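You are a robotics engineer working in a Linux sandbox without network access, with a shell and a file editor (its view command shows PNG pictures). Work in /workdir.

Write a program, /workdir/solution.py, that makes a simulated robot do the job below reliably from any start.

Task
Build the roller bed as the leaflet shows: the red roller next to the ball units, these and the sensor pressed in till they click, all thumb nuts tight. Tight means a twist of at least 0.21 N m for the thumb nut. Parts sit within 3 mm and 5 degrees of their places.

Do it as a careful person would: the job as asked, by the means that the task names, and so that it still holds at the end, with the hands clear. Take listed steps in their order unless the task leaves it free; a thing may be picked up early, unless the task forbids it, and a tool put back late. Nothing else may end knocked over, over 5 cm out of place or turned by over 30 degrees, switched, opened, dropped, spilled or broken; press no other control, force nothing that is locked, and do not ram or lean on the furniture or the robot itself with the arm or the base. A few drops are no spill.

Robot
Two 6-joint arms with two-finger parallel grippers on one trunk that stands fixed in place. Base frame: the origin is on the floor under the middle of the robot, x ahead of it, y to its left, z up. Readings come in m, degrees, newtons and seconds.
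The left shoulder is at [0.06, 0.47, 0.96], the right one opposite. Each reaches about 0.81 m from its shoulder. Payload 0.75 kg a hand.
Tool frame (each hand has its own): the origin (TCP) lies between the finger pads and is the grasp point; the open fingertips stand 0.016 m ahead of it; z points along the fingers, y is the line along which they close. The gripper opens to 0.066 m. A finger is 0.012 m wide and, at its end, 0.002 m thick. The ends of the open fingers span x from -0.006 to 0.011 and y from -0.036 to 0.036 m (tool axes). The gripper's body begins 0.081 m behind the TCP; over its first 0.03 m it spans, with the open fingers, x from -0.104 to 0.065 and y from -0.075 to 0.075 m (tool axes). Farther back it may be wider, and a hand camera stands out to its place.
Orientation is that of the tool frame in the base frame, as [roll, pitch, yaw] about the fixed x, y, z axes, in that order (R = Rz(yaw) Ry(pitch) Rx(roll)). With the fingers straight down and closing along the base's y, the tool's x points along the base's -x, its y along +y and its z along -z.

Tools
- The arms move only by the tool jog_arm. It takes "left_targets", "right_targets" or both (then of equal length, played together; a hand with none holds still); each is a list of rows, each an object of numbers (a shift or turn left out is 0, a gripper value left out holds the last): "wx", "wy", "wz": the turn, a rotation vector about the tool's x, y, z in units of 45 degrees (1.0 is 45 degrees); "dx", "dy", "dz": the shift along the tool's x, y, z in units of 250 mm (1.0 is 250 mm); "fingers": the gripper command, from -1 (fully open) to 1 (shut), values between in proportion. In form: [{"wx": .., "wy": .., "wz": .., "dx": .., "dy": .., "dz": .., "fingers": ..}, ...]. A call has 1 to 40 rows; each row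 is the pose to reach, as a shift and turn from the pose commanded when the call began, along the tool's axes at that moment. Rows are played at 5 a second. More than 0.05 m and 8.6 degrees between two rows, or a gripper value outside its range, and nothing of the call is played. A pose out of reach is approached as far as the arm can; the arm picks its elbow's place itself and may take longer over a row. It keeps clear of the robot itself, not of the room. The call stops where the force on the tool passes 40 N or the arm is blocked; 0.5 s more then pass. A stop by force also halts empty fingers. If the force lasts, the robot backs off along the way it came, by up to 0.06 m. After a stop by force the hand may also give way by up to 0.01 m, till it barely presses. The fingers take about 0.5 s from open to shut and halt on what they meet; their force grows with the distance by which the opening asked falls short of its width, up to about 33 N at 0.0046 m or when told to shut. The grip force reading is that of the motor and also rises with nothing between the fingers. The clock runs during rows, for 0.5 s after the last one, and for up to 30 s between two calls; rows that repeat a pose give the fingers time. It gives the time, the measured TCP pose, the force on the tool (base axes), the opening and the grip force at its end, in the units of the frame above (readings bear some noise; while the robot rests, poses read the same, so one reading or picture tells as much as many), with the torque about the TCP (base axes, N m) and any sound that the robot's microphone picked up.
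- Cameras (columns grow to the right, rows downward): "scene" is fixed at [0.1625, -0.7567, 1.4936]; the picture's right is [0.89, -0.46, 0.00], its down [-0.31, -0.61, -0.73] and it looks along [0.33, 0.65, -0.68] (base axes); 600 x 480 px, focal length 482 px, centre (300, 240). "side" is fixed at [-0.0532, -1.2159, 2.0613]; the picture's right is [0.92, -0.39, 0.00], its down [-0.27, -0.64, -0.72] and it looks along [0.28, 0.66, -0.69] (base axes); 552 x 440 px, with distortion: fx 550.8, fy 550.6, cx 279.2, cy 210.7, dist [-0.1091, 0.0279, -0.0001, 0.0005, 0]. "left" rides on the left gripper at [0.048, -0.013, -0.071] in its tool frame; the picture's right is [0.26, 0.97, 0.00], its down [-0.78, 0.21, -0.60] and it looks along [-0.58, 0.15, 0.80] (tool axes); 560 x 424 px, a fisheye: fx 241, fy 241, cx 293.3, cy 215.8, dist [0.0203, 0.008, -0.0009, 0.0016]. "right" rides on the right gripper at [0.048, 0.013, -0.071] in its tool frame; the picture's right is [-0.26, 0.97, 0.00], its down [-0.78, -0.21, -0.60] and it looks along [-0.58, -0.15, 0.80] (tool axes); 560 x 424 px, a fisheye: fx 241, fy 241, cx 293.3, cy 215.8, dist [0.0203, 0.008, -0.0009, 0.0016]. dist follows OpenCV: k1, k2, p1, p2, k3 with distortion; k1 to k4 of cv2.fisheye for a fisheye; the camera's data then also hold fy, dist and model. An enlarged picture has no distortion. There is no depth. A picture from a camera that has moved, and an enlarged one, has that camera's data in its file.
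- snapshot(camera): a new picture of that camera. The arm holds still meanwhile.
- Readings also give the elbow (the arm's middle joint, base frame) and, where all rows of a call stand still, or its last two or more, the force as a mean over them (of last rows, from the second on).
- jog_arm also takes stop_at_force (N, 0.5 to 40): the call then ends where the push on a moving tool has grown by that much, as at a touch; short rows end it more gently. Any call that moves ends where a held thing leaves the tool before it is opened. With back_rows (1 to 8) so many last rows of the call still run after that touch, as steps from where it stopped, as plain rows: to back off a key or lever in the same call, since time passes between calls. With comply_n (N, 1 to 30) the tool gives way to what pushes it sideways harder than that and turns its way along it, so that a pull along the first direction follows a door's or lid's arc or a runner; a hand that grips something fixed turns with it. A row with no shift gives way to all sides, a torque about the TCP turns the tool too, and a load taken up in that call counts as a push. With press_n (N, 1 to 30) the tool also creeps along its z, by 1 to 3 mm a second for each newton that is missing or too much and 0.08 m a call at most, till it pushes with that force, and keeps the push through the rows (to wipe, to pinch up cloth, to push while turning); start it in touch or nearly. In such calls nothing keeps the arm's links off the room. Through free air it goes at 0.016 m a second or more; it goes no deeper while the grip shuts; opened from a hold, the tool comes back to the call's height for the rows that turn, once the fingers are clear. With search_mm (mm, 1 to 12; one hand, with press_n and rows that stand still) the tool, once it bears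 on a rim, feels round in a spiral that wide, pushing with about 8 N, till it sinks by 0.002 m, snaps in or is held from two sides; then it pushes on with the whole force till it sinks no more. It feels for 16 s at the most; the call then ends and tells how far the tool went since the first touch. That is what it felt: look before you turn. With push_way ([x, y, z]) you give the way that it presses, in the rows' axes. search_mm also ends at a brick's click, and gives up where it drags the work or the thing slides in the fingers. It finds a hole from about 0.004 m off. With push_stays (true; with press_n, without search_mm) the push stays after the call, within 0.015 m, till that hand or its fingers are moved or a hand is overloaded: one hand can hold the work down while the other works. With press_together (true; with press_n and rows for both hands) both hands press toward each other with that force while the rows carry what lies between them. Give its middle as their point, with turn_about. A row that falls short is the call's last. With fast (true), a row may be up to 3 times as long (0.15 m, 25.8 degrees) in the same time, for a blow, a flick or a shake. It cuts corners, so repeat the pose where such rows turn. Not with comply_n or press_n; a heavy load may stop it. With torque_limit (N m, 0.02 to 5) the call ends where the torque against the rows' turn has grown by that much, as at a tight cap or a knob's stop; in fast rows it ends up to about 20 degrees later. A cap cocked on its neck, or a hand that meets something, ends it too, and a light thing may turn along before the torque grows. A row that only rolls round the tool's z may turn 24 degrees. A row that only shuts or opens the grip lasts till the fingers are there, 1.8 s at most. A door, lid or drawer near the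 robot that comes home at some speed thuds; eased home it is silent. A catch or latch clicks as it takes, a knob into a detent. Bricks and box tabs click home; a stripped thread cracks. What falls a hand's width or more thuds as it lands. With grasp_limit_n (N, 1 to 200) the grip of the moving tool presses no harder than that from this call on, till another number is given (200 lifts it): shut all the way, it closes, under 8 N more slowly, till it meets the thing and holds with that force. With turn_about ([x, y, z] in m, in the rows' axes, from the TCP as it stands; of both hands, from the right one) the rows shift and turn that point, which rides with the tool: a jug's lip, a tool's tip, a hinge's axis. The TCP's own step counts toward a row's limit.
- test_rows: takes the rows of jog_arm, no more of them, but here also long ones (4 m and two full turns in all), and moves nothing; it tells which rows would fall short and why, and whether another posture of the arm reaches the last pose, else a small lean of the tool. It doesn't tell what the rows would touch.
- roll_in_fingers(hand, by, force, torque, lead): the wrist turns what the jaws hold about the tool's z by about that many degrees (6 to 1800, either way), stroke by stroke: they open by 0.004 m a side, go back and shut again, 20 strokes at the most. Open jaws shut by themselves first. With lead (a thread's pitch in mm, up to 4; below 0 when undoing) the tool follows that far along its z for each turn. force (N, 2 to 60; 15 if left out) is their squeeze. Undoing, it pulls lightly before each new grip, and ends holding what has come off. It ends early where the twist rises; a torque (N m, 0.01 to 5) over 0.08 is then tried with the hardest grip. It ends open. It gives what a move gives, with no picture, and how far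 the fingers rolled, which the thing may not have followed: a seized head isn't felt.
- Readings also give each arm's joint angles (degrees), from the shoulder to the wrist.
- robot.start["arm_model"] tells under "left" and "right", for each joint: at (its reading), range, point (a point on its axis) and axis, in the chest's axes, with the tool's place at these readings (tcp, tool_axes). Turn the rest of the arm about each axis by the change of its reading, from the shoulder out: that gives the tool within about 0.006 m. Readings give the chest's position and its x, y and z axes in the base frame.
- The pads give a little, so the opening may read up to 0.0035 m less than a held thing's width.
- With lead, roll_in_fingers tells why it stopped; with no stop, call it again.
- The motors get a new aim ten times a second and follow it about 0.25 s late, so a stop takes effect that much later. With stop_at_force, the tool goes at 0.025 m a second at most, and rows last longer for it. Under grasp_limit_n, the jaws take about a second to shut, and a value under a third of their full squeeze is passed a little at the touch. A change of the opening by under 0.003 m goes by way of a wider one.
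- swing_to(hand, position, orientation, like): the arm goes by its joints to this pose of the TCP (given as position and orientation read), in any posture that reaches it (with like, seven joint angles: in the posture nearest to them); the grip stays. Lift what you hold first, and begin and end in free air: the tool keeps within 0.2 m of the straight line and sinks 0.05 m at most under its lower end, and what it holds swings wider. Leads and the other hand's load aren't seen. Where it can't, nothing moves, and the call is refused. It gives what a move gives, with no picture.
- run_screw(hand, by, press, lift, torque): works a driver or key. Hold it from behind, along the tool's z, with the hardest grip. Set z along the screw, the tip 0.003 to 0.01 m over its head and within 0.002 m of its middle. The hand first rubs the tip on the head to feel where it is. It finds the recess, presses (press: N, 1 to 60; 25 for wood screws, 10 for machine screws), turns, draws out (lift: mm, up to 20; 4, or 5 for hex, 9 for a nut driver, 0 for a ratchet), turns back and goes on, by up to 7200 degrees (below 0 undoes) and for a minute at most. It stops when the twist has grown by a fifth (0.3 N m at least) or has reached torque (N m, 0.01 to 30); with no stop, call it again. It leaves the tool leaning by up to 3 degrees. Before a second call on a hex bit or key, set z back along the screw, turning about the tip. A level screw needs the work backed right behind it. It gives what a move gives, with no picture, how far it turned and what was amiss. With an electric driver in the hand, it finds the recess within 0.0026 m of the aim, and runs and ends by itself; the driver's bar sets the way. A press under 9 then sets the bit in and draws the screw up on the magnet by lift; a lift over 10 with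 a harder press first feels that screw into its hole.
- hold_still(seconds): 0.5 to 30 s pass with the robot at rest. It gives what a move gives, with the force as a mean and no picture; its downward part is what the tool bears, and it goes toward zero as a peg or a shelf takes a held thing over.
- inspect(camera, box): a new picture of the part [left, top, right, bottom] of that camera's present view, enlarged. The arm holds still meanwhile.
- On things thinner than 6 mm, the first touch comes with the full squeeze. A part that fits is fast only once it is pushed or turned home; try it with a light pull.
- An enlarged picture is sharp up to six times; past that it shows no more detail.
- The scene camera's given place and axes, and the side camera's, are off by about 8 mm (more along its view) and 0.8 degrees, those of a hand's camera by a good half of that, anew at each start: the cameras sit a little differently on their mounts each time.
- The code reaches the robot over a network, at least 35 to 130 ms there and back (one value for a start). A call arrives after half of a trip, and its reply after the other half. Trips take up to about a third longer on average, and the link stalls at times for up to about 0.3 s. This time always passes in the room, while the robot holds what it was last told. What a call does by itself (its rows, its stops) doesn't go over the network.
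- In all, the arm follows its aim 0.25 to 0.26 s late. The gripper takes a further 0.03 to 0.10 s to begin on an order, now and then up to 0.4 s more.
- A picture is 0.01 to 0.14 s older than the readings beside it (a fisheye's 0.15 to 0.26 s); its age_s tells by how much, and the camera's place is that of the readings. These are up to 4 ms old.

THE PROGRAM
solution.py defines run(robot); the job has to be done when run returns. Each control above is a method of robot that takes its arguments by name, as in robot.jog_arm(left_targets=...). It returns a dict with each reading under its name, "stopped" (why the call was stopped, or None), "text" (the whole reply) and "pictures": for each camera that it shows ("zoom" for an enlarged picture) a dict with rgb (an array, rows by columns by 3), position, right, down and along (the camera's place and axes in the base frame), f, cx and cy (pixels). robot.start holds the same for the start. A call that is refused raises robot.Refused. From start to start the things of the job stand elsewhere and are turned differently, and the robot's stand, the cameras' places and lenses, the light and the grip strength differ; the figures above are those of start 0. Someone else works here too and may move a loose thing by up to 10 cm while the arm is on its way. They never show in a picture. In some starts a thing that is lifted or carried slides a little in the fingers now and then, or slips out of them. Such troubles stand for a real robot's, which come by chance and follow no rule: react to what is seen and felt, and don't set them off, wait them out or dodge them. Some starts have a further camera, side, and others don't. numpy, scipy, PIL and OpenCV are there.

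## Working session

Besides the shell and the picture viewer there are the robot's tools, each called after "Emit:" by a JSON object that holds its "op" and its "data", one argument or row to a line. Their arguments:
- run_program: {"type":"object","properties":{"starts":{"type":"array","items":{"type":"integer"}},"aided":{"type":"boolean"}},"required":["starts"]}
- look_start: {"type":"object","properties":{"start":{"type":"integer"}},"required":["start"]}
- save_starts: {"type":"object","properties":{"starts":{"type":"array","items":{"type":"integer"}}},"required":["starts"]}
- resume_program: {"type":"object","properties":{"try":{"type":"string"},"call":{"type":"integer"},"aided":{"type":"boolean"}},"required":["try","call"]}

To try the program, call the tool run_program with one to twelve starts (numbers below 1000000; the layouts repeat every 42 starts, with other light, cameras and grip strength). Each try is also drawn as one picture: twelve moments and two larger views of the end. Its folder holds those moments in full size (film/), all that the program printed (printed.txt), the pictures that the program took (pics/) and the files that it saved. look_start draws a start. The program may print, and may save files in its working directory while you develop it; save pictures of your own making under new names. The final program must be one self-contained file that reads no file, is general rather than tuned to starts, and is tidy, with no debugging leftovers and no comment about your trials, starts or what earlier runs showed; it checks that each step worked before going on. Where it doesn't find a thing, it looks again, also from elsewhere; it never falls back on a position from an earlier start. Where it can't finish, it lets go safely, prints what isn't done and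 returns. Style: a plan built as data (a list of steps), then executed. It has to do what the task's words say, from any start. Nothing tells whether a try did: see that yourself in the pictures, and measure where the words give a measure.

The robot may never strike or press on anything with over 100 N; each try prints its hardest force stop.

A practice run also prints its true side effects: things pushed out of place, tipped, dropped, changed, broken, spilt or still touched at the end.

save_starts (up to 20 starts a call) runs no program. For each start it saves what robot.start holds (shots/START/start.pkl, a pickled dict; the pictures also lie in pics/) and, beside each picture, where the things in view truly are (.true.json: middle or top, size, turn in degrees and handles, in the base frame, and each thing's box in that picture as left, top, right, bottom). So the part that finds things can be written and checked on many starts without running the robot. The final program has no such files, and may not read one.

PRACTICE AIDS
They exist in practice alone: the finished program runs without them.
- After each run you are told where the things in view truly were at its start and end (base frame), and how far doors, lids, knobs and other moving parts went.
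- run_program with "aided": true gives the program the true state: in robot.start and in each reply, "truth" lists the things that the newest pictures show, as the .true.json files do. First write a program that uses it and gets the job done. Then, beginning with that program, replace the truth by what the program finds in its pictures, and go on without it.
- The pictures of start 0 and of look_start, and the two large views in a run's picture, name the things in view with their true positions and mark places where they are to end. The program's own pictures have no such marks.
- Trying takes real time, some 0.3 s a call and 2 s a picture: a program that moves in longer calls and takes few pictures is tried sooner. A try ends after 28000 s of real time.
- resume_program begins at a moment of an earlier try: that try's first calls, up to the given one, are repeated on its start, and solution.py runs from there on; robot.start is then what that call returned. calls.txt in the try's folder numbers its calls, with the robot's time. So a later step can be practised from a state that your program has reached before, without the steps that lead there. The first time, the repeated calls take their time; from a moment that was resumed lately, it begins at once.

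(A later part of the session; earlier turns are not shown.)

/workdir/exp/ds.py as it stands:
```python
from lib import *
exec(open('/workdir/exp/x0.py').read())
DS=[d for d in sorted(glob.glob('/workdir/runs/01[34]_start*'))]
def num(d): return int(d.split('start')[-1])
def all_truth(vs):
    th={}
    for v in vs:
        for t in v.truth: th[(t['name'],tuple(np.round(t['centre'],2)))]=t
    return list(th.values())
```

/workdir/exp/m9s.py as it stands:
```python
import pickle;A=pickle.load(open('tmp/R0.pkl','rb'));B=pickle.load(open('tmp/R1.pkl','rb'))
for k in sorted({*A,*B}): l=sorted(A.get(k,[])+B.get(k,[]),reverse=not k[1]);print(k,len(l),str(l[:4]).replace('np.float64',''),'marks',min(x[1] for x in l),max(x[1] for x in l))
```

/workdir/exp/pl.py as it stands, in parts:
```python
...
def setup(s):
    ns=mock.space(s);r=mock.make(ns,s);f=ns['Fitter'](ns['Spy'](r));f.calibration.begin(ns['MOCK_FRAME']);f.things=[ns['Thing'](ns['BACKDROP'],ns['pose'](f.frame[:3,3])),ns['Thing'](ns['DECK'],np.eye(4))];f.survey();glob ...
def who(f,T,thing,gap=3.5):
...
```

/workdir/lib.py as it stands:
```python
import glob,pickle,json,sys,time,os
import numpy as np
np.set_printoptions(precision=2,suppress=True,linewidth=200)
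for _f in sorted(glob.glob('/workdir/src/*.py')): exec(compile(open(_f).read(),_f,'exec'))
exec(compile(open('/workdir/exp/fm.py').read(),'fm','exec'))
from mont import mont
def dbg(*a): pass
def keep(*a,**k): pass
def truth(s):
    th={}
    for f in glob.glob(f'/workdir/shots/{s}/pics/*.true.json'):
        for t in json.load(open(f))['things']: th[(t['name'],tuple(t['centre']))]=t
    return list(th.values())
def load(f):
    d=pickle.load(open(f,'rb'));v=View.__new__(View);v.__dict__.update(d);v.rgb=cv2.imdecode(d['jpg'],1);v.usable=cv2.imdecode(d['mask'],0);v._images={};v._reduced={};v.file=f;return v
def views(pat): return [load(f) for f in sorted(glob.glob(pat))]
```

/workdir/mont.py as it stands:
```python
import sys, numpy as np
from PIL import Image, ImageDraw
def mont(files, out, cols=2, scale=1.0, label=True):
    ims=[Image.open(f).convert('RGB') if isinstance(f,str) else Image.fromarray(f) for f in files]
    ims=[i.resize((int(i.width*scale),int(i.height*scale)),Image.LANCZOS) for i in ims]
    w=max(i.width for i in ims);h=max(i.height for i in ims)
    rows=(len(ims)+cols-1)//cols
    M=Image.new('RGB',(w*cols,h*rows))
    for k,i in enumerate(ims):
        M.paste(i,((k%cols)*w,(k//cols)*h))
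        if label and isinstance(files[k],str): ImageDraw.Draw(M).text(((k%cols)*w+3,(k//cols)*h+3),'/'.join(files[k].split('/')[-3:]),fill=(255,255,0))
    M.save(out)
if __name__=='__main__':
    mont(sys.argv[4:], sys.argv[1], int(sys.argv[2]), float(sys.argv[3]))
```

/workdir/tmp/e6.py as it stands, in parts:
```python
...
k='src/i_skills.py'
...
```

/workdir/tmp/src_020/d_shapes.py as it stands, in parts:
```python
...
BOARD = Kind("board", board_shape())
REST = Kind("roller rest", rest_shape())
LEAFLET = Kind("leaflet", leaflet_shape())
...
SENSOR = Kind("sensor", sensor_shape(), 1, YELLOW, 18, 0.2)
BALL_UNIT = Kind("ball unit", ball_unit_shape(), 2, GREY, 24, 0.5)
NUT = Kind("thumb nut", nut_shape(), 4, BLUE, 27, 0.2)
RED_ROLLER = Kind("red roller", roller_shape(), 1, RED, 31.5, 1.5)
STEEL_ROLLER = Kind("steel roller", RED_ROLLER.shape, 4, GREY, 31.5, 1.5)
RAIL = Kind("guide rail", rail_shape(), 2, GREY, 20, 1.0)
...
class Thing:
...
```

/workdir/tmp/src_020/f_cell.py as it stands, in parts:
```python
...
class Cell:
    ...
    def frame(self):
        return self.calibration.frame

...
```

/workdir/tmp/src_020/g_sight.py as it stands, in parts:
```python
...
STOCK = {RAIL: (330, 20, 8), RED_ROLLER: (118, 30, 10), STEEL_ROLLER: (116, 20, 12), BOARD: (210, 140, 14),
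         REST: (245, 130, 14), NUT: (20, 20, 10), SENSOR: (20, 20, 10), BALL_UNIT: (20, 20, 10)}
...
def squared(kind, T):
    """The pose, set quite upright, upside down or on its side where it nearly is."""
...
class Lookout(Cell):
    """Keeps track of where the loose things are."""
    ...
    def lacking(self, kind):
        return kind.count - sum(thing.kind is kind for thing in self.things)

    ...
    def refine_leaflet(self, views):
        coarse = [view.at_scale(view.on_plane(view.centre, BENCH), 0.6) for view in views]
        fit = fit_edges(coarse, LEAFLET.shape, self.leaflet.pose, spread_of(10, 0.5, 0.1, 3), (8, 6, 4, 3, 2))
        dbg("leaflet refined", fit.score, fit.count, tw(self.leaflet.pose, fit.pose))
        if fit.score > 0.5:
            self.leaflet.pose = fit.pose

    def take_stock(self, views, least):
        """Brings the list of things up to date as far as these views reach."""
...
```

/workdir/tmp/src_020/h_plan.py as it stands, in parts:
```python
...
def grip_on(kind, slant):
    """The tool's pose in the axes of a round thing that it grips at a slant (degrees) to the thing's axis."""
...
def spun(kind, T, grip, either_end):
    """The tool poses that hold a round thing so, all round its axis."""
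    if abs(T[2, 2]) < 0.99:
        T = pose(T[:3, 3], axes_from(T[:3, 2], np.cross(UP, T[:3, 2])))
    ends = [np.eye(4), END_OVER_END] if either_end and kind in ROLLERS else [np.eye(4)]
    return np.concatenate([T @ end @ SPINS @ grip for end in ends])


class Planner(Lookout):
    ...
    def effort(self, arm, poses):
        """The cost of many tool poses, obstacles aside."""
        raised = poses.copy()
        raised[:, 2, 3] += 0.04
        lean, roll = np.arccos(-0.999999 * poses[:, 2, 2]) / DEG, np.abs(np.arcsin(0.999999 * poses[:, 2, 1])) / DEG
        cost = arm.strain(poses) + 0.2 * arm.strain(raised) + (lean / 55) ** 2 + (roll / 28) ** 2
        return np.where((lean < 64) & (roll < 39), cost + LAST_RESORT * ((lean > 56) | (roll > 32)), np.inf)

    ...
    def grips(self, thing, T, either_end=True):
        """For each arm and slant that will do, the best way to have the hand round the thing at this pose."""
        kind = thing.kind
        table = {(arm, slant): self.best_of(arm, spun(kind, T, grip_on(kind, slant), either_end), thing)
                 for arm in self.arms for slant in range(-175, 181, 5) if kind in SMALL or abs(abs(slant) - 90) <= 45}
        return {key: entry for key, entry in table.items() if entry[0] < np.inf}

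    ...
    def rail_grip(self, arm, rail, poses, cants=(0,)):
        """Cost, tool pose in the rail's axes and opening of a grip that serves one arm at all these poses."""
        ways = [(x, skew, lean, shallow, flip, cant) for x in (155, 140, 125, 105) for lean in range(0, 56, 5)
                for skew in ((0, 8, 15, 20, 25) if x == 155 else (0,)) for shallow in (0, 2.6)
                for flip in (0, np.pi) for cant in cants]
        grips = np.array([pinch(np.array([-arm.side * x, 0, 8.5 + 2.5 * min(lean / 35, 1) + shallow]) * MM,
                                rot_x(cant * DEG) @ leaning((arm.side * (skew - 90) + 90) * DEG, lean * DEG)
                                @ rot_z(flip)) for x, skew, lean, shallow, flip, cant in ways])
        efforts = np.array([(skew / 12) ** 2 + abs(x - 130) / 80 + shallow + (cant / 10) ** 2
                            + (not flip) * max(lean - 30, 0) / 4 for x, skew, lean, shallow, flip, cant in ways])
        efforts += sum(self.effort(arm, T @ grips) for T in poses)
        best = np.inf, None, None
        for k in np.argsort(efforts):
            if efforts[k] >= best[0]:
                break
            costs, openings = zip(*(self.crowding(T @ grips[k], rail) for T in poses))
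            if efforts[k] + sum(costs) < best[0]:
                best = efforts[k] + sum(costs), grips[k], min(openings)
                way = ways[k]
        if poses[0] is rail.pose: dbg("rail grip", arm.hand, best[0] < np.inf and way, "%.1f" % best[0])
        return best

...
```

```bash
cd /workdir && ls runs/023_start21 | head; sed -n '399,403p' runs/023_start21/calls.txt | cut -c1-1200; cat sc.py; grep -n -i -E "clear of|itself|own body|other arm" runs/023_start21/calls.txt | head -5 | cut -c1-400
```

```text
calls.txt
film
film.png
log.txt
pics
printed.txt
solution.py
v
399 766.7 s snapshot
400 773.9 s jog_arm
401 777.1 s jog_arm
402 779.0 s jog_arm
403 781.2 s jog_arm
"""sc.py out cols size run:start:call,call : kept views by call number"""
from lib import *
out,cols,size=sys.argv[1],int(sys.argv[2]),int(sys.argv[3]);ims=[]
for p in sys.argv[4:]:
    r,s,n=p.split(':');want=[int(k) for k in n.split(',')]
    for f in sorted(glob.glob(f'runs/{r}_start{s}/v/*')):
        if pickle.load(open(f,'rb'))['call'] in want:
            v=load(f);it=[(globals()[k].shape,T) for k,T in getattr(v,'items',[])]
            im=draw(v,it if not os.environ.get('RAW') else [],size/v.rgb.shape[1]);cv2.putText(im,s+' '+os.path.basename(v.file)[:-4]+' c%d'%v.call,(3,12),0,0.4,(255,255,0));ims.append(im)
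mont(ims,out,cols)
```

View /workdir/runs/023_start21/film.png

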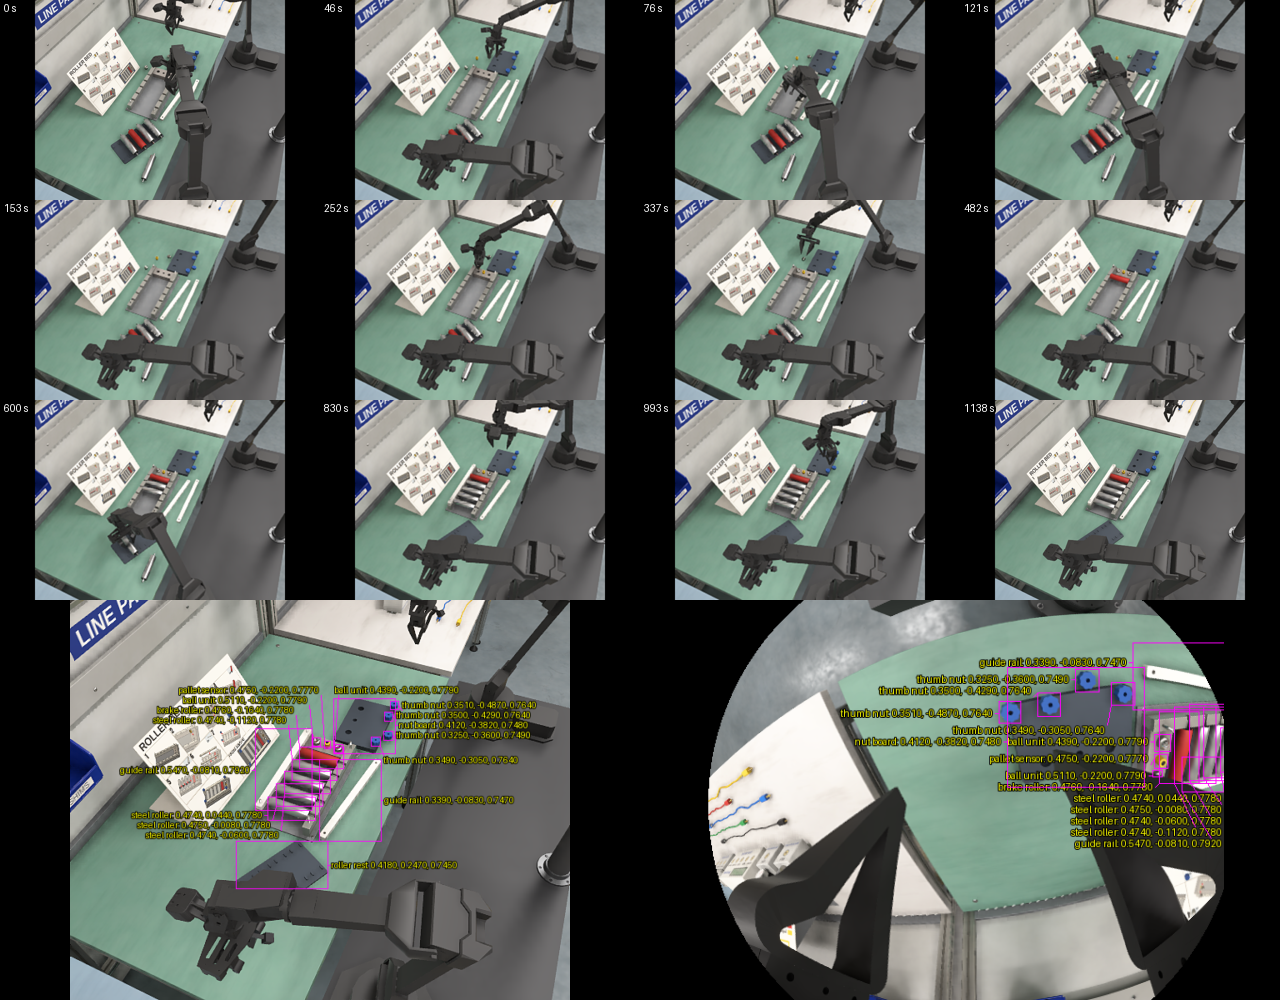

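```bash
cd /workdir && for d in runs/02[0-3]_start*/ runs/019_start*/; do grep -E "rail grip|shut \[[^,]*,|TROUBLE.*(arm|rail)" $d/log.txt | sed -E 's/^\[[0-9 ]*\] //; s/np.float64//g' | uniq | awk -v d=$d '/rail grip left/{l=$0} /rail grip right/{r=$0} /shut|TROUBLE/{print d, l, r, $0}' ; done | sed -E 's/rail grip //g; s/runs\///; s/_start/:/; s/([0-9]\.[0-9])[0-9]+/\1/g' | uniq | grep -E "\(105|\(125, 0, 0.*\(125, 0, 0|155, (15|20|25)" | cut -c1-150; cat exp/pl.py exp/ext.py; ls exp/worlds; grep -n "worlds" -r exp/*.py *.py | cut -c1-160
```

```text
020:253/ left (155, 15, 45, 0, 3.1, 0) 6.7 right (155, 8, 45, 0, 3.1, 0) 5.4 shut [22.0, 20.2]
020:253/ left (155, 0, 0, 0, 0, 0) 1.8 right (155, 25, 30, 0, 3.1, 0) 10.4 shut [19.4, 23.8]
020:262/ left (155, 25, 50, 0, 3.1, 0) 9.5 right (155, 8, 30, 0, 3.1, 0) 2.9 shut [23.5, 20.4]
020:262/ left (155, 25, 50, 0, 3.1, 0) 10.5 right (155, 8, 30, 0, 3.1, 0) 3.3 shut [23.5, 20.7]
020:266/ left (155, 8, 45, 0, 3.1, 0) 5.4 right (155, 15, 45, 0, 3.1, 0) 7.1 shut [20.5, 22.1]
020:267/ left (105, 0, 0, 0, 0, 0) 2.1 right (125, 0, 5, 0, 0, 0) 1.4 shut [19.0, 19.0]
020:270/ left (155, 20, 30, 0, 0, 0) 7.7 right (155, 15, 45, 0, 3.1, 0) 6.0 shut [23.0, 21.8]
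020:270/ left (155, 20, 45, 2.6, 3.1, 0) 11.4 right (125, 0, 5, 0, 0, 0) 1.4 shut [22.4, 19.2]
023:21/ left (105, 0, 0, 0, 0, 0) 2.2 right (125, 0, 0, 0, 0, 0) 1.5 TROUBLE the right arm did not get to where it was sent
023:21/ left (105, 0, 0, 0, 0, 0) 2.2 right (125, 0, 0, 0, 0, 0) 1.5 TROUBLE the fingers do not get round the guide rail
023:21/ left (105, 0, 0, 0, 0, 0) 2.2 right (125, 0, 0, 0, 0, 0) 1.5 TROUBLE the right arm did not get to where it was sent
023:21/ left (105, 0, 0, 0, 0, 0) 2.2 right (125, 0, 0, 0, 0, 0) 1.5 TROUBLE the fingers do not get round the guide rail
023:21/ left (105, 0, 0, 0, 0, 0) 2.3 right (125, 0, 0, 0, 0, 0) 1.5 TROUBLE the right arm did not get to where it was sent
023:21/ left (105, 0, 0, 0, 0, 0) 2.4 right (125, 0, 0, 0, 0, 0) 1.5 TROUBLE the right arm did not get to where it was sent
023:21/ left (105, 0, 0, 0, 0, 0) 2.3 right (125, 0, 0, 0, 0, 0) 1.5 TROUBLE the right arm did not get to where it was sent
023:21/ left (105, 0, 0, 0, 0, 0) 2.4 right (125, 0, 0, 0, 0, 0) 1.5 TROUBLE the fingers do not get round the guide rail
023:28/ left (155, 15, 45, 0, 3.1, 0) 7.0 right (155, 8, 40, 0, 3.1, 0) 5.3 shut [22.0, 20.5]
019:210/ left (155, 15, 45, 0, 3.1, 0) 6.7 right (155, 8, 40, 0, 3.1, 0) 4.8 shut [21.8, 20.4]
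019:211/ left (155, 15, 45, 0, 3.1, 0) 6.7 right (155, 8, 45, 0, 3.1, 0) 5.5 shut [22.3, 20.2]
019:211/ left (155, 0, 0, 0, 0, 0) 1.8 right (105, 0, 0, 2.6, 0, 0) 5.0 shut [19.4, 19.0]
019:214/ left (155, 15, 20, 0, 0, 0) 5.1 right (155, 8, 20, 0, 0, 0) 4.7 shut [22.2, 20.7]
019:216/ left (155, 15, 30, 0, 0, 0) 5.9 right (155, 15, 45, 0, 3.1, 0) 6.2 shut [22.1, 22.1]
019:220/ left (155, 25, 50, 0, 0, 0) 12.2 right (155, 8, 35, 0, 3.1, 0) 3.8 shut [23.7, 20.4]
019:220/ left (155, 25, 50, 0, 0, 0) 12.2 right (155, 8, 35, 0, 3.1, 0) 3.8 TROUBLE the guide rail is held up
019:220/ left (155, 25, 50, 0, 0, 0) 9.1 right (155, 8, 30, 0, 3.1, 0) 2.9 shut [24.0, 20.6]
019:220/ left (155, 25, 50, 0, 0, 0) 9.1 right (155, 8, 30, 0, 3.1, 0) 2.9 TROUBLE the guide rail is held up
019:220/ left (155, 25, 50, 0, 3.1, 0) 9.8 right (155, 8, 30, 0, 3.1, 0) 4.1 shut [24.0, 20.2]
019:220/ left (155, 25, 50, 0, 3.1, 0) 9.8 right (155, 8, 30, 0, 3.1, 0) 4.1 TROUBLE the guide rail does not go in
019:220/ left (155, 25, 50, 0, 3.1, 0) 10.1 right (155, 8, 35, 0, 0, 0) 3.4 shut [23.8, 19.9]
019:220/ left (155, 25, 50, 0, 0, 0) 11.1 right (155, 8, 30, 0, 3.1, 0) 3.7 shut [23.7, 20.2]
019:220/ left (155, 25, 50, 0, 0, 0) 11.1 right (155, 8, 30, 0, 3.1, 0) 3.7 TROUBLE the guide rail is held up
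019:220/ left (155, 25, 50, 0, 3.1, 0) 10.4 right (155, 8, 40, 0, 3.1, 0) 3.6 shut [23.7, 19.5]
019:220/ left (155, 25, 50, 0, 3.1, 0) 10.4 right (155, 8, 40, 0, 3.1, 0) 3.6 TROUBLE the guide rail does not go in
019:220/ left (155, 25, 50, 0, 3.1, 0) 10.2 right False inf TROUBLE there is no room to grip the rail
019:220/ left (155, 25, 50, 0, 3.1, 0) 10.1 right False inf TROUBLE there is no room to grip the rail
019:220/ left (155, 25, 50, 0, 3.1, 0) 10.2 right False inf TROUBLE there is no room to grip the rail
019:224/ left (155, 8, 45, 0, 3.1, 0) 5.3 right (155, 15, 45, 0, 3.1, 0) 7.2 shut [20.2, 21.7]
import sys,mock,numpy as np,pickle
np.set_printoptions(precision=1,suppress=True,linewidth=220)
def setup(s):
    ns=mock.space(s);r=mock.make(ns,s);f=ns['Fitter'](ns['Spy'](r));f.calibration.begin(ns['MOCK_FRAME']);f.things=[ns['Thing'](ns['BACKDROP'],ns['pose'](f.frame[:3,3])),ns['Thing'](ns['DECK'],np.eye(4))];f.survey();globals().update(ns);return f
def who(f,T,thing,gap=3.5):
    p,b=hand_points(round(thing.kind.width*1000+2*gap));out=[]
    for TT in (T,backed(T,0.02)):
        P=apply(TT,p)
        for t in f.standing([thing]):
            d=t.distance(P)-b;out.append((round(d.min()*1000,1),t.kind.name,tuple(int(v) for v in p[d.argmin()]*1000)))
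        d=P[:,2]-BENCH-b;out.append((round(d.min()*1000,1),'bench',tuple(int(v) for v in p[d.argmin()]*1000)))
    return min(out)
exec(open('exp/pl.py').read())
f=setup(10);f.things=[t for t in f.things if t.kind is DECK]
import itertools
L=[]
f.rail_grip.__func__.__globals__['dbg']=lambda *a:L.append(a)
for x,y in [(0.576,-0.13),(0.576,-0.08),(0.576,0.07),(0.526,-0.13),(0.526,0.07),(0.426,-0.13),(0.426,0.07),(0.626,-0.03)]:
    f.calibration.begin(pose((x,y,BENCH),rot_z(-np.pi/2)));print(x,y)
    for side in (1,-1):
        rail=Thing(RAIL,f.frame@pose((0,side*0.072,0.045)))
        for arm in f.arms: f.rail_grip(arm,rail,[rail.pose]);print('   ',side,*L[-1])
    for kind,seat in ((SENSOR,hole(0)),(BALL_UNIT,hole(36)),(RED_ROLLER,slot(84)),(STEEL_ROLLER,slot(-20)),(STEEL_ROLLER,slot(-72)),(STEEL_ROLLER,slot(-124)),(NUT,Seat((-150,72,65))),(NUT,Seat((150,72,65)))):
        t=f.grips(Thing(kind,f.frame@seat.pose),f.frame@seat.pose);k=min(t,key=lambda k:t[k][0],default=None)
        print('     ',kind.name,seat.pose[:2,3]*1000,k and (k[0].hand,k[1],round(t[k][0],1)),end=';')
    print()
    for e in (-1,1):
        try: f.strokes(Thing(NUT,f.frame@Seat((e*150,72,59)).pose),f.frame@Seat((e*150,72,59)).pose);print('   ',*L[-1])
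        except Trouble as t: print('   ',t)
1.pkl
10.pkl
12.pkl
13.pkl
14.pkl
17.pkl
19.pkl
2.pkl
3.pkl
4.pkl
6.pkl
7.pkl
8.pkl
9.pkl
exp/b1.py:4:    st=pickle.load(open(f'shots/{s}/start.pkl','rb'));W=pickle.load(open(f'exp/worlds/{s}.pkl','rb'))
exp/c1.py:6:    W=pickle.load(open('tmp/worlds_bak/%d.pkl'%(num(d)%42),'rb'))
exp/c2.py:14:    if d['run'] not in Ws: Ws[d['run']]=pickle.load(open('tmp/worlds_bak/%d.pkl'%(d['run']%42),'rb'))
exp/c6.py:14:    c,vs=cell(d);W=pickle.load(open('tmp/worlds_bak/%d.pkl'%(num(d)%42),'rb'))
exp/c6.py:18:    W=pickle.load(open('tmp/worlds_bak/%d.pkl'%(s%42),'rb'));tr=[apply(c.frame@inv(W['frame'])@T,BALL_UNIT.middle) for k,T in W['things'] if k=='BA
exp/m11.py:6:    pickle.dump(dict(frame=c.frame,things=[(NAMES[id(t.kind)],squared(t.kind,t.pose)) for t in c.things]),open('exp/worlds/%d.pkl'%(num(d)%42),'wb'
exp/map.py:4:    W=pickle.load(open('exp/worlds/%s.pkl'%l,'rb'));im=np.full((300,600,3),255,np.uint8)
exp/p3.py:3:    W=pickle.load(open('exp/worlds/%s.pkl'%s,'rb'));F=W['frame'];out=[]
exp/sv.py:7:    f='exp/worlds/%d.pkl'%(num(d)%42);T=pose(p)
exp/w.py:3:    W=pickle.load(open('exp/worlds/%s.pkl'%l,'rb'));print(l,W['frame'][:3,3]*1000)
mock.py:47:    W=pickle.load(open('/workdir/exp/worlds/%d.pkl'%(s%42),'rb'));F=W['frame'];F=ns['pose']((*F[:2,3],.74),ns['rot_z'](ns['heading'](F[:,0])))
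```

```bash
cd /workdir && cat mock.py; ./lg 023 27 | grep -E "calibrated|leaflet|leg|TROUBLE|STEP" | cut -c1-150 | head -50
```

```text
"""kinematic stand-in for the robot, to catch plain coding errors before a real try"""
import pickle,sys,os,numpy as np,json,glob
from scipy.spatial.transform import Rotation
def make(ns,s):
    class R:
        class Refused(Exception): pass
        def __init__(r):
            r.start=pickle.load(open(f'/workdir/shots/{s%42}/start.pkl','rb'));r.t=0;r.n=0;r.pics=0
            th={}
            for f in glob.glob(f'/workdir/shots/{s%42}/pics/*.true.json'):
                for t in json.load(open(f))['things']: th[(t['name'],tuple(t['centre']))]=t
            r.start['truth']=list(th.values());r.a={h:ns['Arm'](r,h) for h in('left','right')}
        def reply(r):
            d=dict(stopped=None,text='',time=r.t);r.n+=1
            for h,a in r.a.items():
                q=a.solve(a.command)
                if q is None: print('MOCK: command out of reach',h);q=a.read
                else: q=q+ns['SAG']*a.weight_torques(q)
                a.read=q;T=a.forward(q)
                d.update({h+'_position':T[:3,3].tolist(),h+'_orientation':Rotation.from_matrix(T[:3,:3]).as_euler('xyz',degrees=True).tolist(),h+'_joint angles':np.insert(np.degrees(q)*a.signs,2,0).tolist(),h+'_opening':a.opening,h+'_wrist_force':[0,0,0],h+'_torque':[0,0,0],h+'_grasp_force':0})
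            return d
        def jog_arm(r,**k):
            for h,a in r.a.items():
                rows=k.get(h+'_targets')
                if not rows: continue
                M=np.array([[0]*6]+[[w[x] for x in('dx','dy','dz','wx','wy','wz')] for w in rows])*np.repeat([.25,np.pi/4],3);D=np.diff(M,axis=0);f=3 if k.get('fast') else 1
                assert len(rows)<=40 and np.linalg.norm(D[:,:3],axis=1).max()<=.05*f and np.linalg.norm(D[:,3:],axis=1).max()<=np.radians(8.6*f)
                a.command=a.command@ns['nudged'](np.eye(4),M[-1]);n=len(rows)
                for w in rows:
                    if 'fingers' in w: a.opening=max(ns['WIDTH'][0],(1-w['fingers'])/2*.066)
            r.t+=.6+.2*n;d=r.reply()
            if ns.get('SNAP'): d['text']='a snap'
            if 'torque_limit' in k:
                r.strokes=getattr(r,'strokes',0)+1
                if r.strokes%6>2 or k['torque_limit']>.2: d['stopped']='the torque rose'
            return d
        def swing_to(r,hand,position,orientation,like=None):
            r.a[hand].command=ns['pose'](position,Rotation.from_euler('xyz',orientation,degrees=True).as_matrix());r.t+=2;return r.reply()
        def hold_still(r,seconds): r.t+=seconds;return r.reply()
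        def roll_in_fingers(r,**k): return r.reply()
        def snapshot(r,camera): r.pics+=1;return dict(stopped=None,text='',pictures={camera:r.start['pictures'][camera]})
        def inspect(r,camera,box): r.pics+=1;return dict(stopped=None,text='',pictures={'zoom':r.start['pictures'][camera]})
    return R()
def space(s,file='/workdir/solution.py'):
    d=f'/workdir/tmp/mock_start{s}';os.makedirs(d,exist_ok=True);os.chdir(d)
    ns={'__name__':'sol'};exec(compile(open(file).read(),file,'exec'),ns)
    W=pickle.load(open('/workdir/exp/worlds/%d.pkl'%(s%42),'rb'));F=W['frame'];F=ns['pose']((*F[:2,3],.74),ns['rot_z'](ns['heading'](F[:,0])))
    ns['fit_edges']=lambda views,shape,guess,*a,**k: ns['Fit'](F if shape is ns['FRAME'].shape else guess,np.eye(6)*1e6,0.8,600)
    ns['keep']=lambda *a,**k:None;ns['search_edges']=lambda v,sh,poses,*a,**k:list(poses);ns['MOCK_FRAME']=F
    ns['WIDTH']=[0.02];ns['likeness']=lambda *a:1.0;ns['shown']=lambda *a:1.0;L=ns['Lookout'];Fi=ns['Fitter'];ns['Spy'].__getattr__
    def match(view,kind,poses,*a):
        f=ns['Fit'](poses[0],np.eye(6)*1e6,0.8,600);f.edges=f.colours=f.credit=.8;return f
    ns['match']=match
    def survey(c,near=None):
        if len(c.things)<6: c.things=[t for t in c.things if t.kind in(ns['BACKDROP'],ns['DECK'])]+[ns['Thing'](ns[k],T) for k,T in W['things']]
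    L.survey=survey;L.seek=lambda c,t:None;L.find_leaflet=lambda c:None;old=Fi.close_look
    def close_look(c,arm,thing,*a): ns['WIDTH'][0]=thing.kind.width;return old(c,arm,thing,*a)
    Fi.close_look=close_look;op=Fi.press
    def press(c,*a): ns['SNAP']=1;op(c,*a);ns['SNAP']=0
    Fi.press=press;L.recognise=lambda c,thing,sight,view,reach:match(view,thing.kind,[thing.pose])
    return ns
if __name__=='__main__':
    for s in map(int,sys.argv[1:]):
        ns=space(s);r=make(ns,s);ns['run'](r);print(s,'ok time %.0f calls %d pics %d'%(r.t,r.n,r.pics))
[0 0 1] STEP find the frame
[40 80 6] calibrated left [-1.25 0.34 -0.29 3.26 0.06 1.07] [623.85 -79.76 738.55] [1 1 0 2 4 1 2 1 1 1 2 3 2 1 1 1 3 4 1]
[40 80 6] calibrated right [-0.12 0.03 0.22 0.29 0.01 1.87] [623.85 -79.76 738.55] [1 1 0 2 4 1 2 1 1 1 2 3 2 1 1 1 3 4 1]
[40 80 6] STEP find the leaflet
[42 87 7] leaflet 0.8528448939323425 145 [0.81 -0.19 0.74]
[42 87 7] STEP find the parts
[79 144 8] leaflet refined 0.8100755214691162 316 [1.59 -0.43 0.42 -0.01 -0.01 -0.13]
[79 144 42] STEP press in the sensor
[82 178 45] leg sensor right 15 cost 0.9+0.9 then 0.0 [140 0 24] [0 0 1]
[104 215 46] STEP press in the far ball unit
[107 218 48] leg ball unit right 25 cost 1.1+1.0 then 0.0 [140 36 24] [0 0 1]
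[127 251 49] STEP press in the near ball unit
[130 255 53] leg ball unit right 5 cost 0.1+0.9 then 0.0 [140 -36 24] [0 0 1]
[138 272 53] TROUBLE the ball unit has left the fingers
[142 280 57] STEP press in the near ball unit
[147 293 69] leg ball unit right -125 cost 0.5+1.0 then 6.9 [266.04 -184.51 13.6] [1 0 0]
[169 346 76] leg ball unit right 45 cost 1.6+2.8 then 0.0 [140 -36 24] [0 0 1]
[323 620 82] TROUBLE the ball unit does not go in
[331 644 103] STEP press in the near ball unit
[334 668 107] leg ball unit right 5 cost 0.2+0.9 then 0.0 [140 -36 24] [0 0 1]
[360 712 107] STEP lay in the red roller
[364 720 111] leg red roller left 100 cost 1.8+0.7 then 4.6 [-80 -165 30] [0 -1 0]
[386 764 113] leg red roller right 115 cost 0.7+1.3 then 0.0 [84 0 38] [0 -1 0]
[413 807 114] STEP lay in steel roller 1
[419 820 118] leg steel roller left 105 cost 1.3+0.7 then 5.4 [-80 -165 30] [0 -1 0]
[438 860 120] leg steel roller right 125 cost 1.0+1.8 then 0.0 [32 0 38] [0 -1 0]
[470 910 122] STEP lay in steel roller 2
[478 929 127] leg steel roller left 100 cost 0.4+0.5 then 37.2 [-120 -165 30] [0 -1 0]
[498 966 132] leg steel roller right 130 cost 1.4+33.1 then 0.0 [-20 0 38] [0 -1 0]
[522 1014 133] STEP lay in steel roller 3
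[530 1033 138] no leg 30 [0, 38, 38, 38, 38, 38, 22, 38, 38, 76, 76, 76, 70, 42, 38] [[0.02 -0.06 1 0.55]
[530 1033 138] TROUBLE there is no room to grip the steel roller
[530 1033 138] STEP lay in steel roller 3
[537 1050 143] no leg 35 [0, 38, 38, 38, 38, 38, 38, 38, 38, 76, 76, 76, 70, 42, 38] [[-0 -0.85 -0.52 0.59]
[537 1050 143] TROUBLE there is no room to grip the steel roller
[537 1050 143] STEP lay in steel roller 3
[544 1068 149] no leg 29 [0, 38, 38, 38, 38, 38, 22, 38, 38, 76, 76, 76, 70, 42, 38] [[0 -0.06 1 0.55]
[544 1068 149] TROUBLE there is no room to grip the steel roller
[544 1068 149] STEP lay in steel roller 3
[551 1086 155] no leg 35 [0, 38, 38, 38, 38, 38, 38, 38, 38, 76, 76, 76, 70, 42, 38] [[-0 -0.86 -0.52 0.59]
[551 1086 155] TROUBLE there is no room to grip the steel roller
[551 1086 155] STEP lay in steel roller 3
[558 1104 161] no leg 30 [0, 38, 38, 38, 38, 38, 22, 38, 38, 76, 76, 76, 70, 42, 38] [[0.01 -0.06 1 0.55]
[558 1104 161] TROUBLE there is no room to grip the steel roller
[558 1104 161] STEP lay in steel roller 3
[565 1123 167] no leg 35 [0, 38, 38, 38, 38, 38, 38, 38, 38, 76, 76, 76, 70, 42, 38] [[-0 -0.85 -0.52 0.59]
[565 1123 167] TROUBLE there is no room to grip the steel roller
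[565 1123 167] STEP lay in steel roller 3
[572 1141 173] no leg 30 [0, 38, 38, 38, 38, 38, 22, 38, 38, 76, 76, 76, 70, 42, 38] [[0.01 -0.06 1 0.55]
[572 1141 173] TROUBLE there is no room to grip the steel roller
```

Emit:
{"op": "save_starts", "data": {
  "starts": [20,21,22,23,24,25,26,27,28,29]
}}

```text
shots/20: start.pkl, pics/000_scene.true.json, pics/000_right.true.json, pics/000_left.true.json, pics/000_side.true.json
shots/21: start.pkl, pics/000_scene.true.json, pics/000_right.true.json, pics/000_left.true.json, pics/000_side.true.json
shots/22: start.pkl, pics/000_scene.true.json, pics/000_right.true.json, pics/000_left.true.json, pics/000_side.true.json
shots/23: start.pkl, pics/000_scene.true.json, pics/000_right.true.json, pics/000_left.true.json, pics/000_side.true.json
shots/24: start.pkl, pics/000_scene.true.json, pics/000_right.true.json, pics/000_left.true.json, pics/000_side.true.json
shots/25: start.pkl, pics/000_scene.true.json, pics/000_right.true.json, pics/000_left.true.json, pics/000_side.true.json
shots/26: start.pkl, pics/000_scene.true.json, pics/000_right.true.json, pics/000_left.true.json, pics/000_side.true.json
shots/27: start.pkl, pics/000_scene.true.json, pics/000_right.true.json, pics/000_left.true.json, pics/000_side.true.json
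shots/28: start.pkl, pics/000_scene.true.json, pics/000_right.true.json, pics/000_left.true.json, pics/000_side.true.json
shots/29: start.pkl, pics/000_scene.true.json, pics/000_right.true.json, pics/000_left.true.json, pics/000_side.true.json
```

```bash
cd /workdir && cat exp/m11.py lib.py; sed -n 1,30p exp/sv.py; python3 - <<'E'
import pickle
s=pickle.load(open('shots/27/start.pkl','rb'))
print(s['arm_model']['left']['range'], s['chest position'], s['arm_model']['left']['point'][1])
E
```

```text
__name__='x';exec(open('exp/m9.py').read())
for d in DS[int(sys.argv[1])::2]:
    c,vs=cell(d);c.sought_in_vain=[];c.upset=False;tr=from_truth(all_truth(vs));t0=time.time();c.take_stock(vs,0.62)
    miss=[(t.kind.name,np.round(t.middle,3)) for t in tr if min([norm(t.middle-u.middle) for u in c.things if u.kind is t.kind]+[1])>0.019]
    print(num(d),'%.0fs'%(time.time()-t0),len(c.things),miss)
    pickle.dump(dict(frame=c.frame,things=[(NAMES[id(t.kind)],squared(t.kind,t.pose)) for t in c.things]),open('exp/worlds/%d.pkl'%(num(d)%42),'wb'))
import glob,pickle,json,sys,time,os
import numpy as np
np.set_printoptions(precision=2,suppress=True,linewidth=200)
for _f in sorted(glob.glob('/workdir/src/*.py')): exec(compile(open(_f).read(),_f,'exec'))
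exec(compile(open('/workdir/exp/fm.py').read(),'fm','exec'))
from mont import mont
def dbg(*a): pass
def keep(*a,**k): pass
def truth(s):
    th={}
    for f in glob.glob(f'/workdir/shots/{s}/pics/*.true.json'):
        for t in json.load(open(f))['things']: th[(t['name'],tuple(t['centre']))]=t
    return list(th.values())
def load(f):
    d=pickle.load(open(f,'rb'));v=View.__new__(View);v.__dict__.update(d);v.rgb=cv2.imdecode(d['jpg'],1);v.usable=cv2.imdecode(d['mask'],0);v._images={};v._reduced={};v.file=f;return v
def views(pat): return [load(f) for f in sorted(glob.glob(pat))]
"""cells for the surveys of full runs"""
exec(open('exp/ds.py').read());import lib,re
def cell2(d,lo=0,hi=80):
    c=Lookout.__new__(Lookout);c.held={};c.sought_in_vain=[];c.upset=False
    vs=[load(f) for f in sorted(glob.glob(d+'/v/*tile*')) if lo<=pickle.load(open(f,'rb'))['call']<=hi];c.calibration=type('C',(),dict(frame=vs[0].frame))
    p=[np.array(l.split('[')[-1].split(']')[0].split(),float) for l in open(d+'/log.txt') if '] leaflet' in l][-1]
    f='exp/worlds/%d.pkl'%(num(d)%42);T=pose(p)
    if os.path.exists(f):
        W=pickle.load(open(f,'rb'));T=vs[0].frame@inv(W['frame'])@dict(W['things'])['LEAFLET'];c.note=(p,T[:3,3])
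    c.leaflet=Thing(LEAFLET,T);c.things=[c.leaflet];return c,vs
[[-175.0, 175.0], [-104.0, 70.0], [0.0, 0.0], [2.0, 178.0], [-175.0, 175.0], [-105.0, 126.0], [-175.0, 175.0]] [0.0002, -0.0, 0.9601] [0.06, 0.47, 0.0]
```

```bash
cd /workdir && cat > exp/mkw.py <<'E'
"""mkw.py run start... : worlds for the mock from a run's first survey"""
from lib import *
NAMES={id(globals()[k]):k for k in 'FRAME BOARD REST LEAFLET SENSOR BALL_UNIT NUT RED_ROLLER STEEL_ROLLER RAIL'.split()}
for s in sys.argv[2:]:
    d=f'runs/{sys.argv[1]}_start{s}'
    c=Lookout.__new__(Lookout);c.held={};c.sought_in_vain=[];c.surveys=1
    vs=[load(f) for f in sorted(glob.glob(d+'/v/*tile*')) if pickle.load(open(f,'rb'))['call']<=82];c.calibration=type('C',(),dict(frame=vs[0].frame))
    c.leaflet=Thing(LEAFLET,vs[0].leaflet);c.things=[c.leaflet];c.refine_leaflet(vs);c.take_stock(vs,0.34)
    print(s,len(vs),len(c.things),c.frame[:2,3]*1000,(c.leaflet.pose-c.frame)[:2,3]*1000,[k.name for k in STOCK if c.lacking(k)])
    pickle.dump(dict(frame=c.frame,things=[(NAMES[id(t.kind)],squared(t.kind,t.pose)) for t in c.things]),open('exp/worlds/%d.pkl'%(int(s)%42),'wb'))
E
(./py exp/mkw.py 023 20 21 22 23 24 & ./py exp/mkw.py 023 25 26 27 28 29; wait); ./lg 023 26 | grep -E -B1 -A1 "no leg|TROUBLE|rail grip|slide" | cut -c1-150 | head -70
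```

```text
[153 328 64] study red roller 0.78 0.98 1.00 [-0.15 0.49 1.51] [0.89 0.45 -0.02]
[154 328 67] no leg 0 [74] [[-0.02 -0.45 0.89 0.43]
 [-0.01 0.89 0.45 0.33]
--
 [0 0 0 1]]
[154 328 67] TROUBLE there is no room to grip the red roller
[154 328 67] STEP lay in the red roller
[156 334 68] study red roller 0.76 0.98 1.00 [0.74 -0.23 -1.55] [0.89 0.45 -0.02]
[157 334 70] no leg 0 [74] [[-0.02 -0.45 0.89 0.43]
 [-0.01 0.89 0.45 0.33]
--
 [0 0 0 1]]
[157 334 70] TROUBLE there is no room to grip the red roller
[157 334 70] STEP lay in the red roller
[159 339 71] study red roller 0.77 0.98 1.00 [0.34 0.01 -1.67] [0.89 0.45 -0.02]
[160 339 73] no leg 0 [74] [[-0.02 -0.45 0.89 0.43]
 [-0.01 0.89 0.45 0.33]
--
 [0 0 0 1]]
[160 339 73] TROUBLE there is no room to grip the red roller
[160 339 73] STEP lay in the red roller
[162 344 74] study red roller 0.80 0.98 1.00 [0.49 0.16 -2.05] [0.89 0.45 -0.02]
[163 344 76] no leg 0 [74] [[-0.02 -0.45 0.89 0.43]
 [-0.01 0.89 0.45 0.33]
--
 [0 0 0 1]]
[163 344 76] TROUBLE there is no room to grip the red roller
[163 344 76] STEP lay in the red roller
--
[312 615 100] study guide rail 0.87 1.00 1.00 [0.21 -1.41 -1.06] [-0.01 -0 1]
[313 615 101] rail grip left False inf
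[313 615 102] rail grip right (125, 0, 0, 2.6, 0, 0) 36.7
[313 615 105] rail grip left False inf
[313 615 106] rail grip right (125, 0, 0, 2.6, 0, 0) 36.7
[313 615 108] rail grip left False inf
[313 615 108] rail grip right (125, 0, 0, 2.6, 0, 0) 36.7
[313 615 112] rail grip left False inf
[313 615 112] rail grip right (125, 0, 0, 2.6, 0, 0) 36.7
[313 615 112] TROUBLE there is no room to grip the rail
[313 615 112] STEP put on the far guide rail
--
[317 636 113] sight left doubt 1.5 score 0.75 n 808 [2]
[317 636 113] rail grip left (155, 0, 0, 2.6, 0, 0) 4.4
[317 636 114] rail grip right (125, 0, 0, 2.6, 0, 0) 3.7
[317 636 114] rail grip left (155, 0, 0, 2.6, 0, 0) 4.4
[317 636 114] rail grip right (125, 0, 0, 2.6, 0, 0) 3.7
[320 646 115] close left guide rail 0.97 n 138 [-1.24 -0.28 -0.06 -0.21 -1.46 -0.02]
--
[360 708 116] study guide rail 0.86 1.00 1.00 [0.26 0.29 -1.08] [-0.01 -0 1]
[361 708 117] rail grip left False inf
[361 708 117] rail grip right (125, 0, 0, 2.6, 0, 0) 36.7
[361 708 129] rail grip left (155, 0, 35, 0, 3.141592653589793, -12) 6.8
[361 708 130] rail grip right (125, 0, 0, 0, 0, -12) 6.2
[361 708 130] slide [275.92 -185.54] [50 -135]
[363 726 130] close right guide rail 0.95 n 120 [-0.08 0.45 0.53 -0.08 1.12 -0.01]
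--
[375 752 131] sight right doubt 1.5 score 0.75 n 723 [4]
[375 752 131] rail grip left (155, 0, 0, 0, 0, 0) 1.7
[375 752 131] rail grip right (125, 0, 0, 0, 0, 0) 1.6
[375 752 131] rail grip left (155, 0, 0, 0, 0, 0) 1.7
[375 752 131] rail grip right (125, 0, 0, 0, 0, 0) 1.6
[378 763 132] close left guide rail 0.99 n 141 [-0.53 1.19 -0.73 -0.07 0.2 -0.36]Traceback (most recent call last):
  File "/workdir/exp/mkw.py", line 8, in <module>
    c.leaflet=Thing(LEAFLET,vs[0].leaflet);c.things=[c.leaflet];c.refine_leaflet(vs);c.take_stock(vs,0.34)
                                                                ~~~~~~~~~~~~~~~~^^^^
  File "/workdir/src/g_sight.py", line 300, in refine_leaflet
    dbg("leaflet refined", fit.score, fit.count, tw(self.leaflet.pose, fit.pose))
                                                 ^^
NameError: name 'tw' is not defined
Traceback (most recent call last):
  File "/workdir/exp/mkw.py", line 8, in <module>
    c.leaflet=Thing(LEAFLET,vs[0].leaflet);c.things=[c.leaflet];c.refine_leaflet(vs);c.take_stock(vs,0.34)
                                                                ~~~~~~~~~~~~~~~~^^^^
  File "/workdir/src/g_sight.py", line 300, in refine_leaflet
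    dbg("leaflet refined", fit.score, fit.count, tw(self.leaflet.pose, fit.pose))
                                                 ^^
NameError: name 'tw' is not defined
```

```bash
cd /workdir && echo "def tw(A,B): return twist_between(A,B)*np.repeat([1000,1/DEG],3)" >> lib.py; (./py exp/mkw.py 023 20 21 22 23 24 & ./py exp/mkw.py 023 25 26 27 28 29; wait); ./rng 023 26 163 186 "sight|close|hover" | tail -n +7; ./py sc.py tmp/a.png 3 420 023:26:162,312,313,360,361
```

```text
25 19 16 [517.46 -29.88] [117.69  64.51] ['steel roller']
26 18 17 [424.76 -30.15] [150.69  90.79] []
27 18 17 [624.04 -79.98] [ 183.02 -112.04] []
28 18 17 [574.83 -28.09] [211.02 -33.12] []
29 18 17 [522.11  18.99] [203.93  60.27] []
20 18 17 [527.06  17.93] [241.98 -75.6 ] []
21 18 17 [472.2  -79.01] [182.3   56.16] []
22 18 17 [521.95 -74.74] [191.42  96.37] []
23 18 16 [474.48  24.84] [196.49 123.9 ] ['thumb nut']
24 19 16 [476.51 -82.59] [219.77  58.69] ['steel roller']
[171 360 79] shut [30.8]
[174 363 79] in hand left red roller 0.85 n 139 [0.35 0.43 0.01 -0.4 0.81 0.17]
[179 378 79] in hand left red roller 0.85 n 139 [0.08 -0.09 -0.07 0 0.34 -0.22]
```

View /workdir/tmp/a.png

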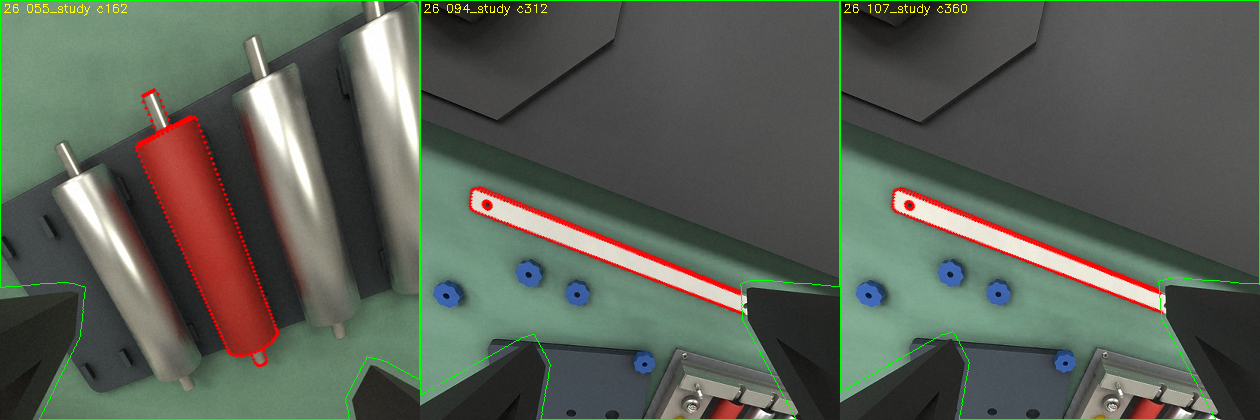

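```bash
cd /workdir && ./lg 023 26 | grep -E "stock" | head -20 | cut -c1-100; ./rng 023 26 150 171 "\[-0|\[0 0|\[-1|\[1" | cut -c1-120 | grep -v "no leg"; ./py - <<'E'
import pickle,numpy as np
np.set_printoptions(precision=3,suppress=True)
for k,T in pickle.load(open('exp/worlds/26.pkl','rb'))['things']:
    if 'ROLL' in k or k in('REST','LEAFLET'): print(k,T[:3,3],T[:3,2] if 'ROLL' in k else T[:3,0])
E
```

```text
[79 158 11] stock guide rail 0.75 [252.19 43.25 747] 1.0
[79 158 11] stock guide rail 0.75 [239.02 -304.43 747] 1.0
[79 158 13] stock red roller 0.86 [429.48 331.83 758.85] -0.05
[79 158 20] stock steel roller 0.83 [452.36 288.97 759.22] -0.05
[79 158 20] stock steel roller 0.78 [480.89 165.56 758.17] 0.04
[79 158 20] stock steel roller 0.79 [384.15 421.37 756.71] -0.01
[79 158 20] stock steel roller 0.76 [406.74 377.89 756.49] 0.01
[79 158 24] stock board 0.58 [435.18 -326.56 748] 1.0
[79 158 27] stock roller rest 0.71 [428.03 330.89 745.5] 1.0
[79 158 31] stock thumb nut 0.93 [287 -407.32 750.03] 0.98
[79 158 31] stock thumb nut 0.93 [293.42 -351.56 750.13] 0.98
[79 158 31] stock thumb nut 0.89 [349.29 -251.19 764.5] 1.0
[79 158 31] stock thumb nut 0.88 [336.07 -487.36 750.2] 0.97
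[79 158 32] stock sensor 0.71 [469.92 -319.41 758.65] 1.0
[79 158 41] stock ball unit 1.00 [457.25 -261.02 760.3] 1.0
[79 158 41] stock ball unit 0.94 [462.5 -484.23 756.01] 0.95
LEAFLET [0.575 0.061 0.743] [1.    0.004 0.   ]
RED_ROLLER [0.429 0.332 0.759] [ 0.9    0.433 -0.052]
STEEL_ROLLER [0.452 0.289 0.759] [ 0.903  0.427 -0.056]
STEEL_ROLLER [0.481 0.166 0.758] [0.999 0.031 0.038]
STEEL_ROLLER [0.384 0.421 0.757] [ 0.892  0.451 -0.01 ]
STEEL_ROLLER [0.407 0.378 0.757] [0.893 0.449 0.009]
REST [0.428 0.331 0.74 ] [-0.451  0.893  0.   ]
```

```bash
cd /workdir && ./lg 023 26 | grep -E "^\[(15[0-9]|16[0-9]|170) " | grep -v "no leg" | cut -c1-130; cat > exp/r26.py <<'E'
exec(open('exp/pl.py').read())
f=setup(26);t=[t for t in f.things if t.kind is RED_ROLLER][0]
g=f.grips(t,t.pose,False);print(len(g),sorted((round(v[0],1),k[1]) for k,v in g.items())[:5])
P=spun(t.kind,t.pose,grip_on(t.kind,90),False);e=f.effort(f.left,P);k=e.argmin();print(e[k],who(f,P[k],t))
E
./py exp/r26.py
```

```text
[150 321 64] STEP lay in the red roller
[153 328 64] study red roller 0.78 0.98 1.00 [-0.15 0.49 1.51] [0.89 0.45 -0.02]
[154 328 67] TROUBLE there is no room to grip the red roller
[154 328 67] STEP lay in the red roller
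[156 334 68] study red roller 0.76 0.98 1.00 [0.74 -0.23 -1.55] [0.89 0.45 -0.02]
[157 334 70] TROUBLE there is no room to grip the red roller
[157 334 70] STEP lay in the red roller
[159 339 71] study red roller 0.77 0.98 1.00 [0.34 0.01 -1.67] [0.89 0.45 -0.02]
[160 339 73] TROUBLE there is no room to grip the red roller
[160 339 73] STEP lay in the red roller
[162 344 74] study red roller 0.80 0.98 1.00 [0.49 0.16 -2.05] [0.89 0.45 -0.02]
[163 344 76] TROUBLE there is no room to grip the red roller
[163 344 76] STEP lay in the red roller
[165 348 77] study red roller 0.78 0.98 1.00 [0.04 -0.09 -1.95] [0.89 0.45 -0.02]
[166 348 79] leg red roller left 75 cost 1.9+2.4 then 0.0 [84 0 38] [0 -1 0]
[168 354 79] close left red roller 0.90 n 188 [0.18 -0.51 -2.68 0.67 -1.34 -0.04]
[170 358 79] at grip [0.2 -0.23 0.58]
36 [(np.float64(1.6), 85), (np.float64(1.6), 90), (np.float64(1.6), 95), (np.float64(1.7), 80), (np.float64(1.8), 75)]
0.14527437232442555 (np.float64(5.9), 'steel roller', (12, -28, -2))
```

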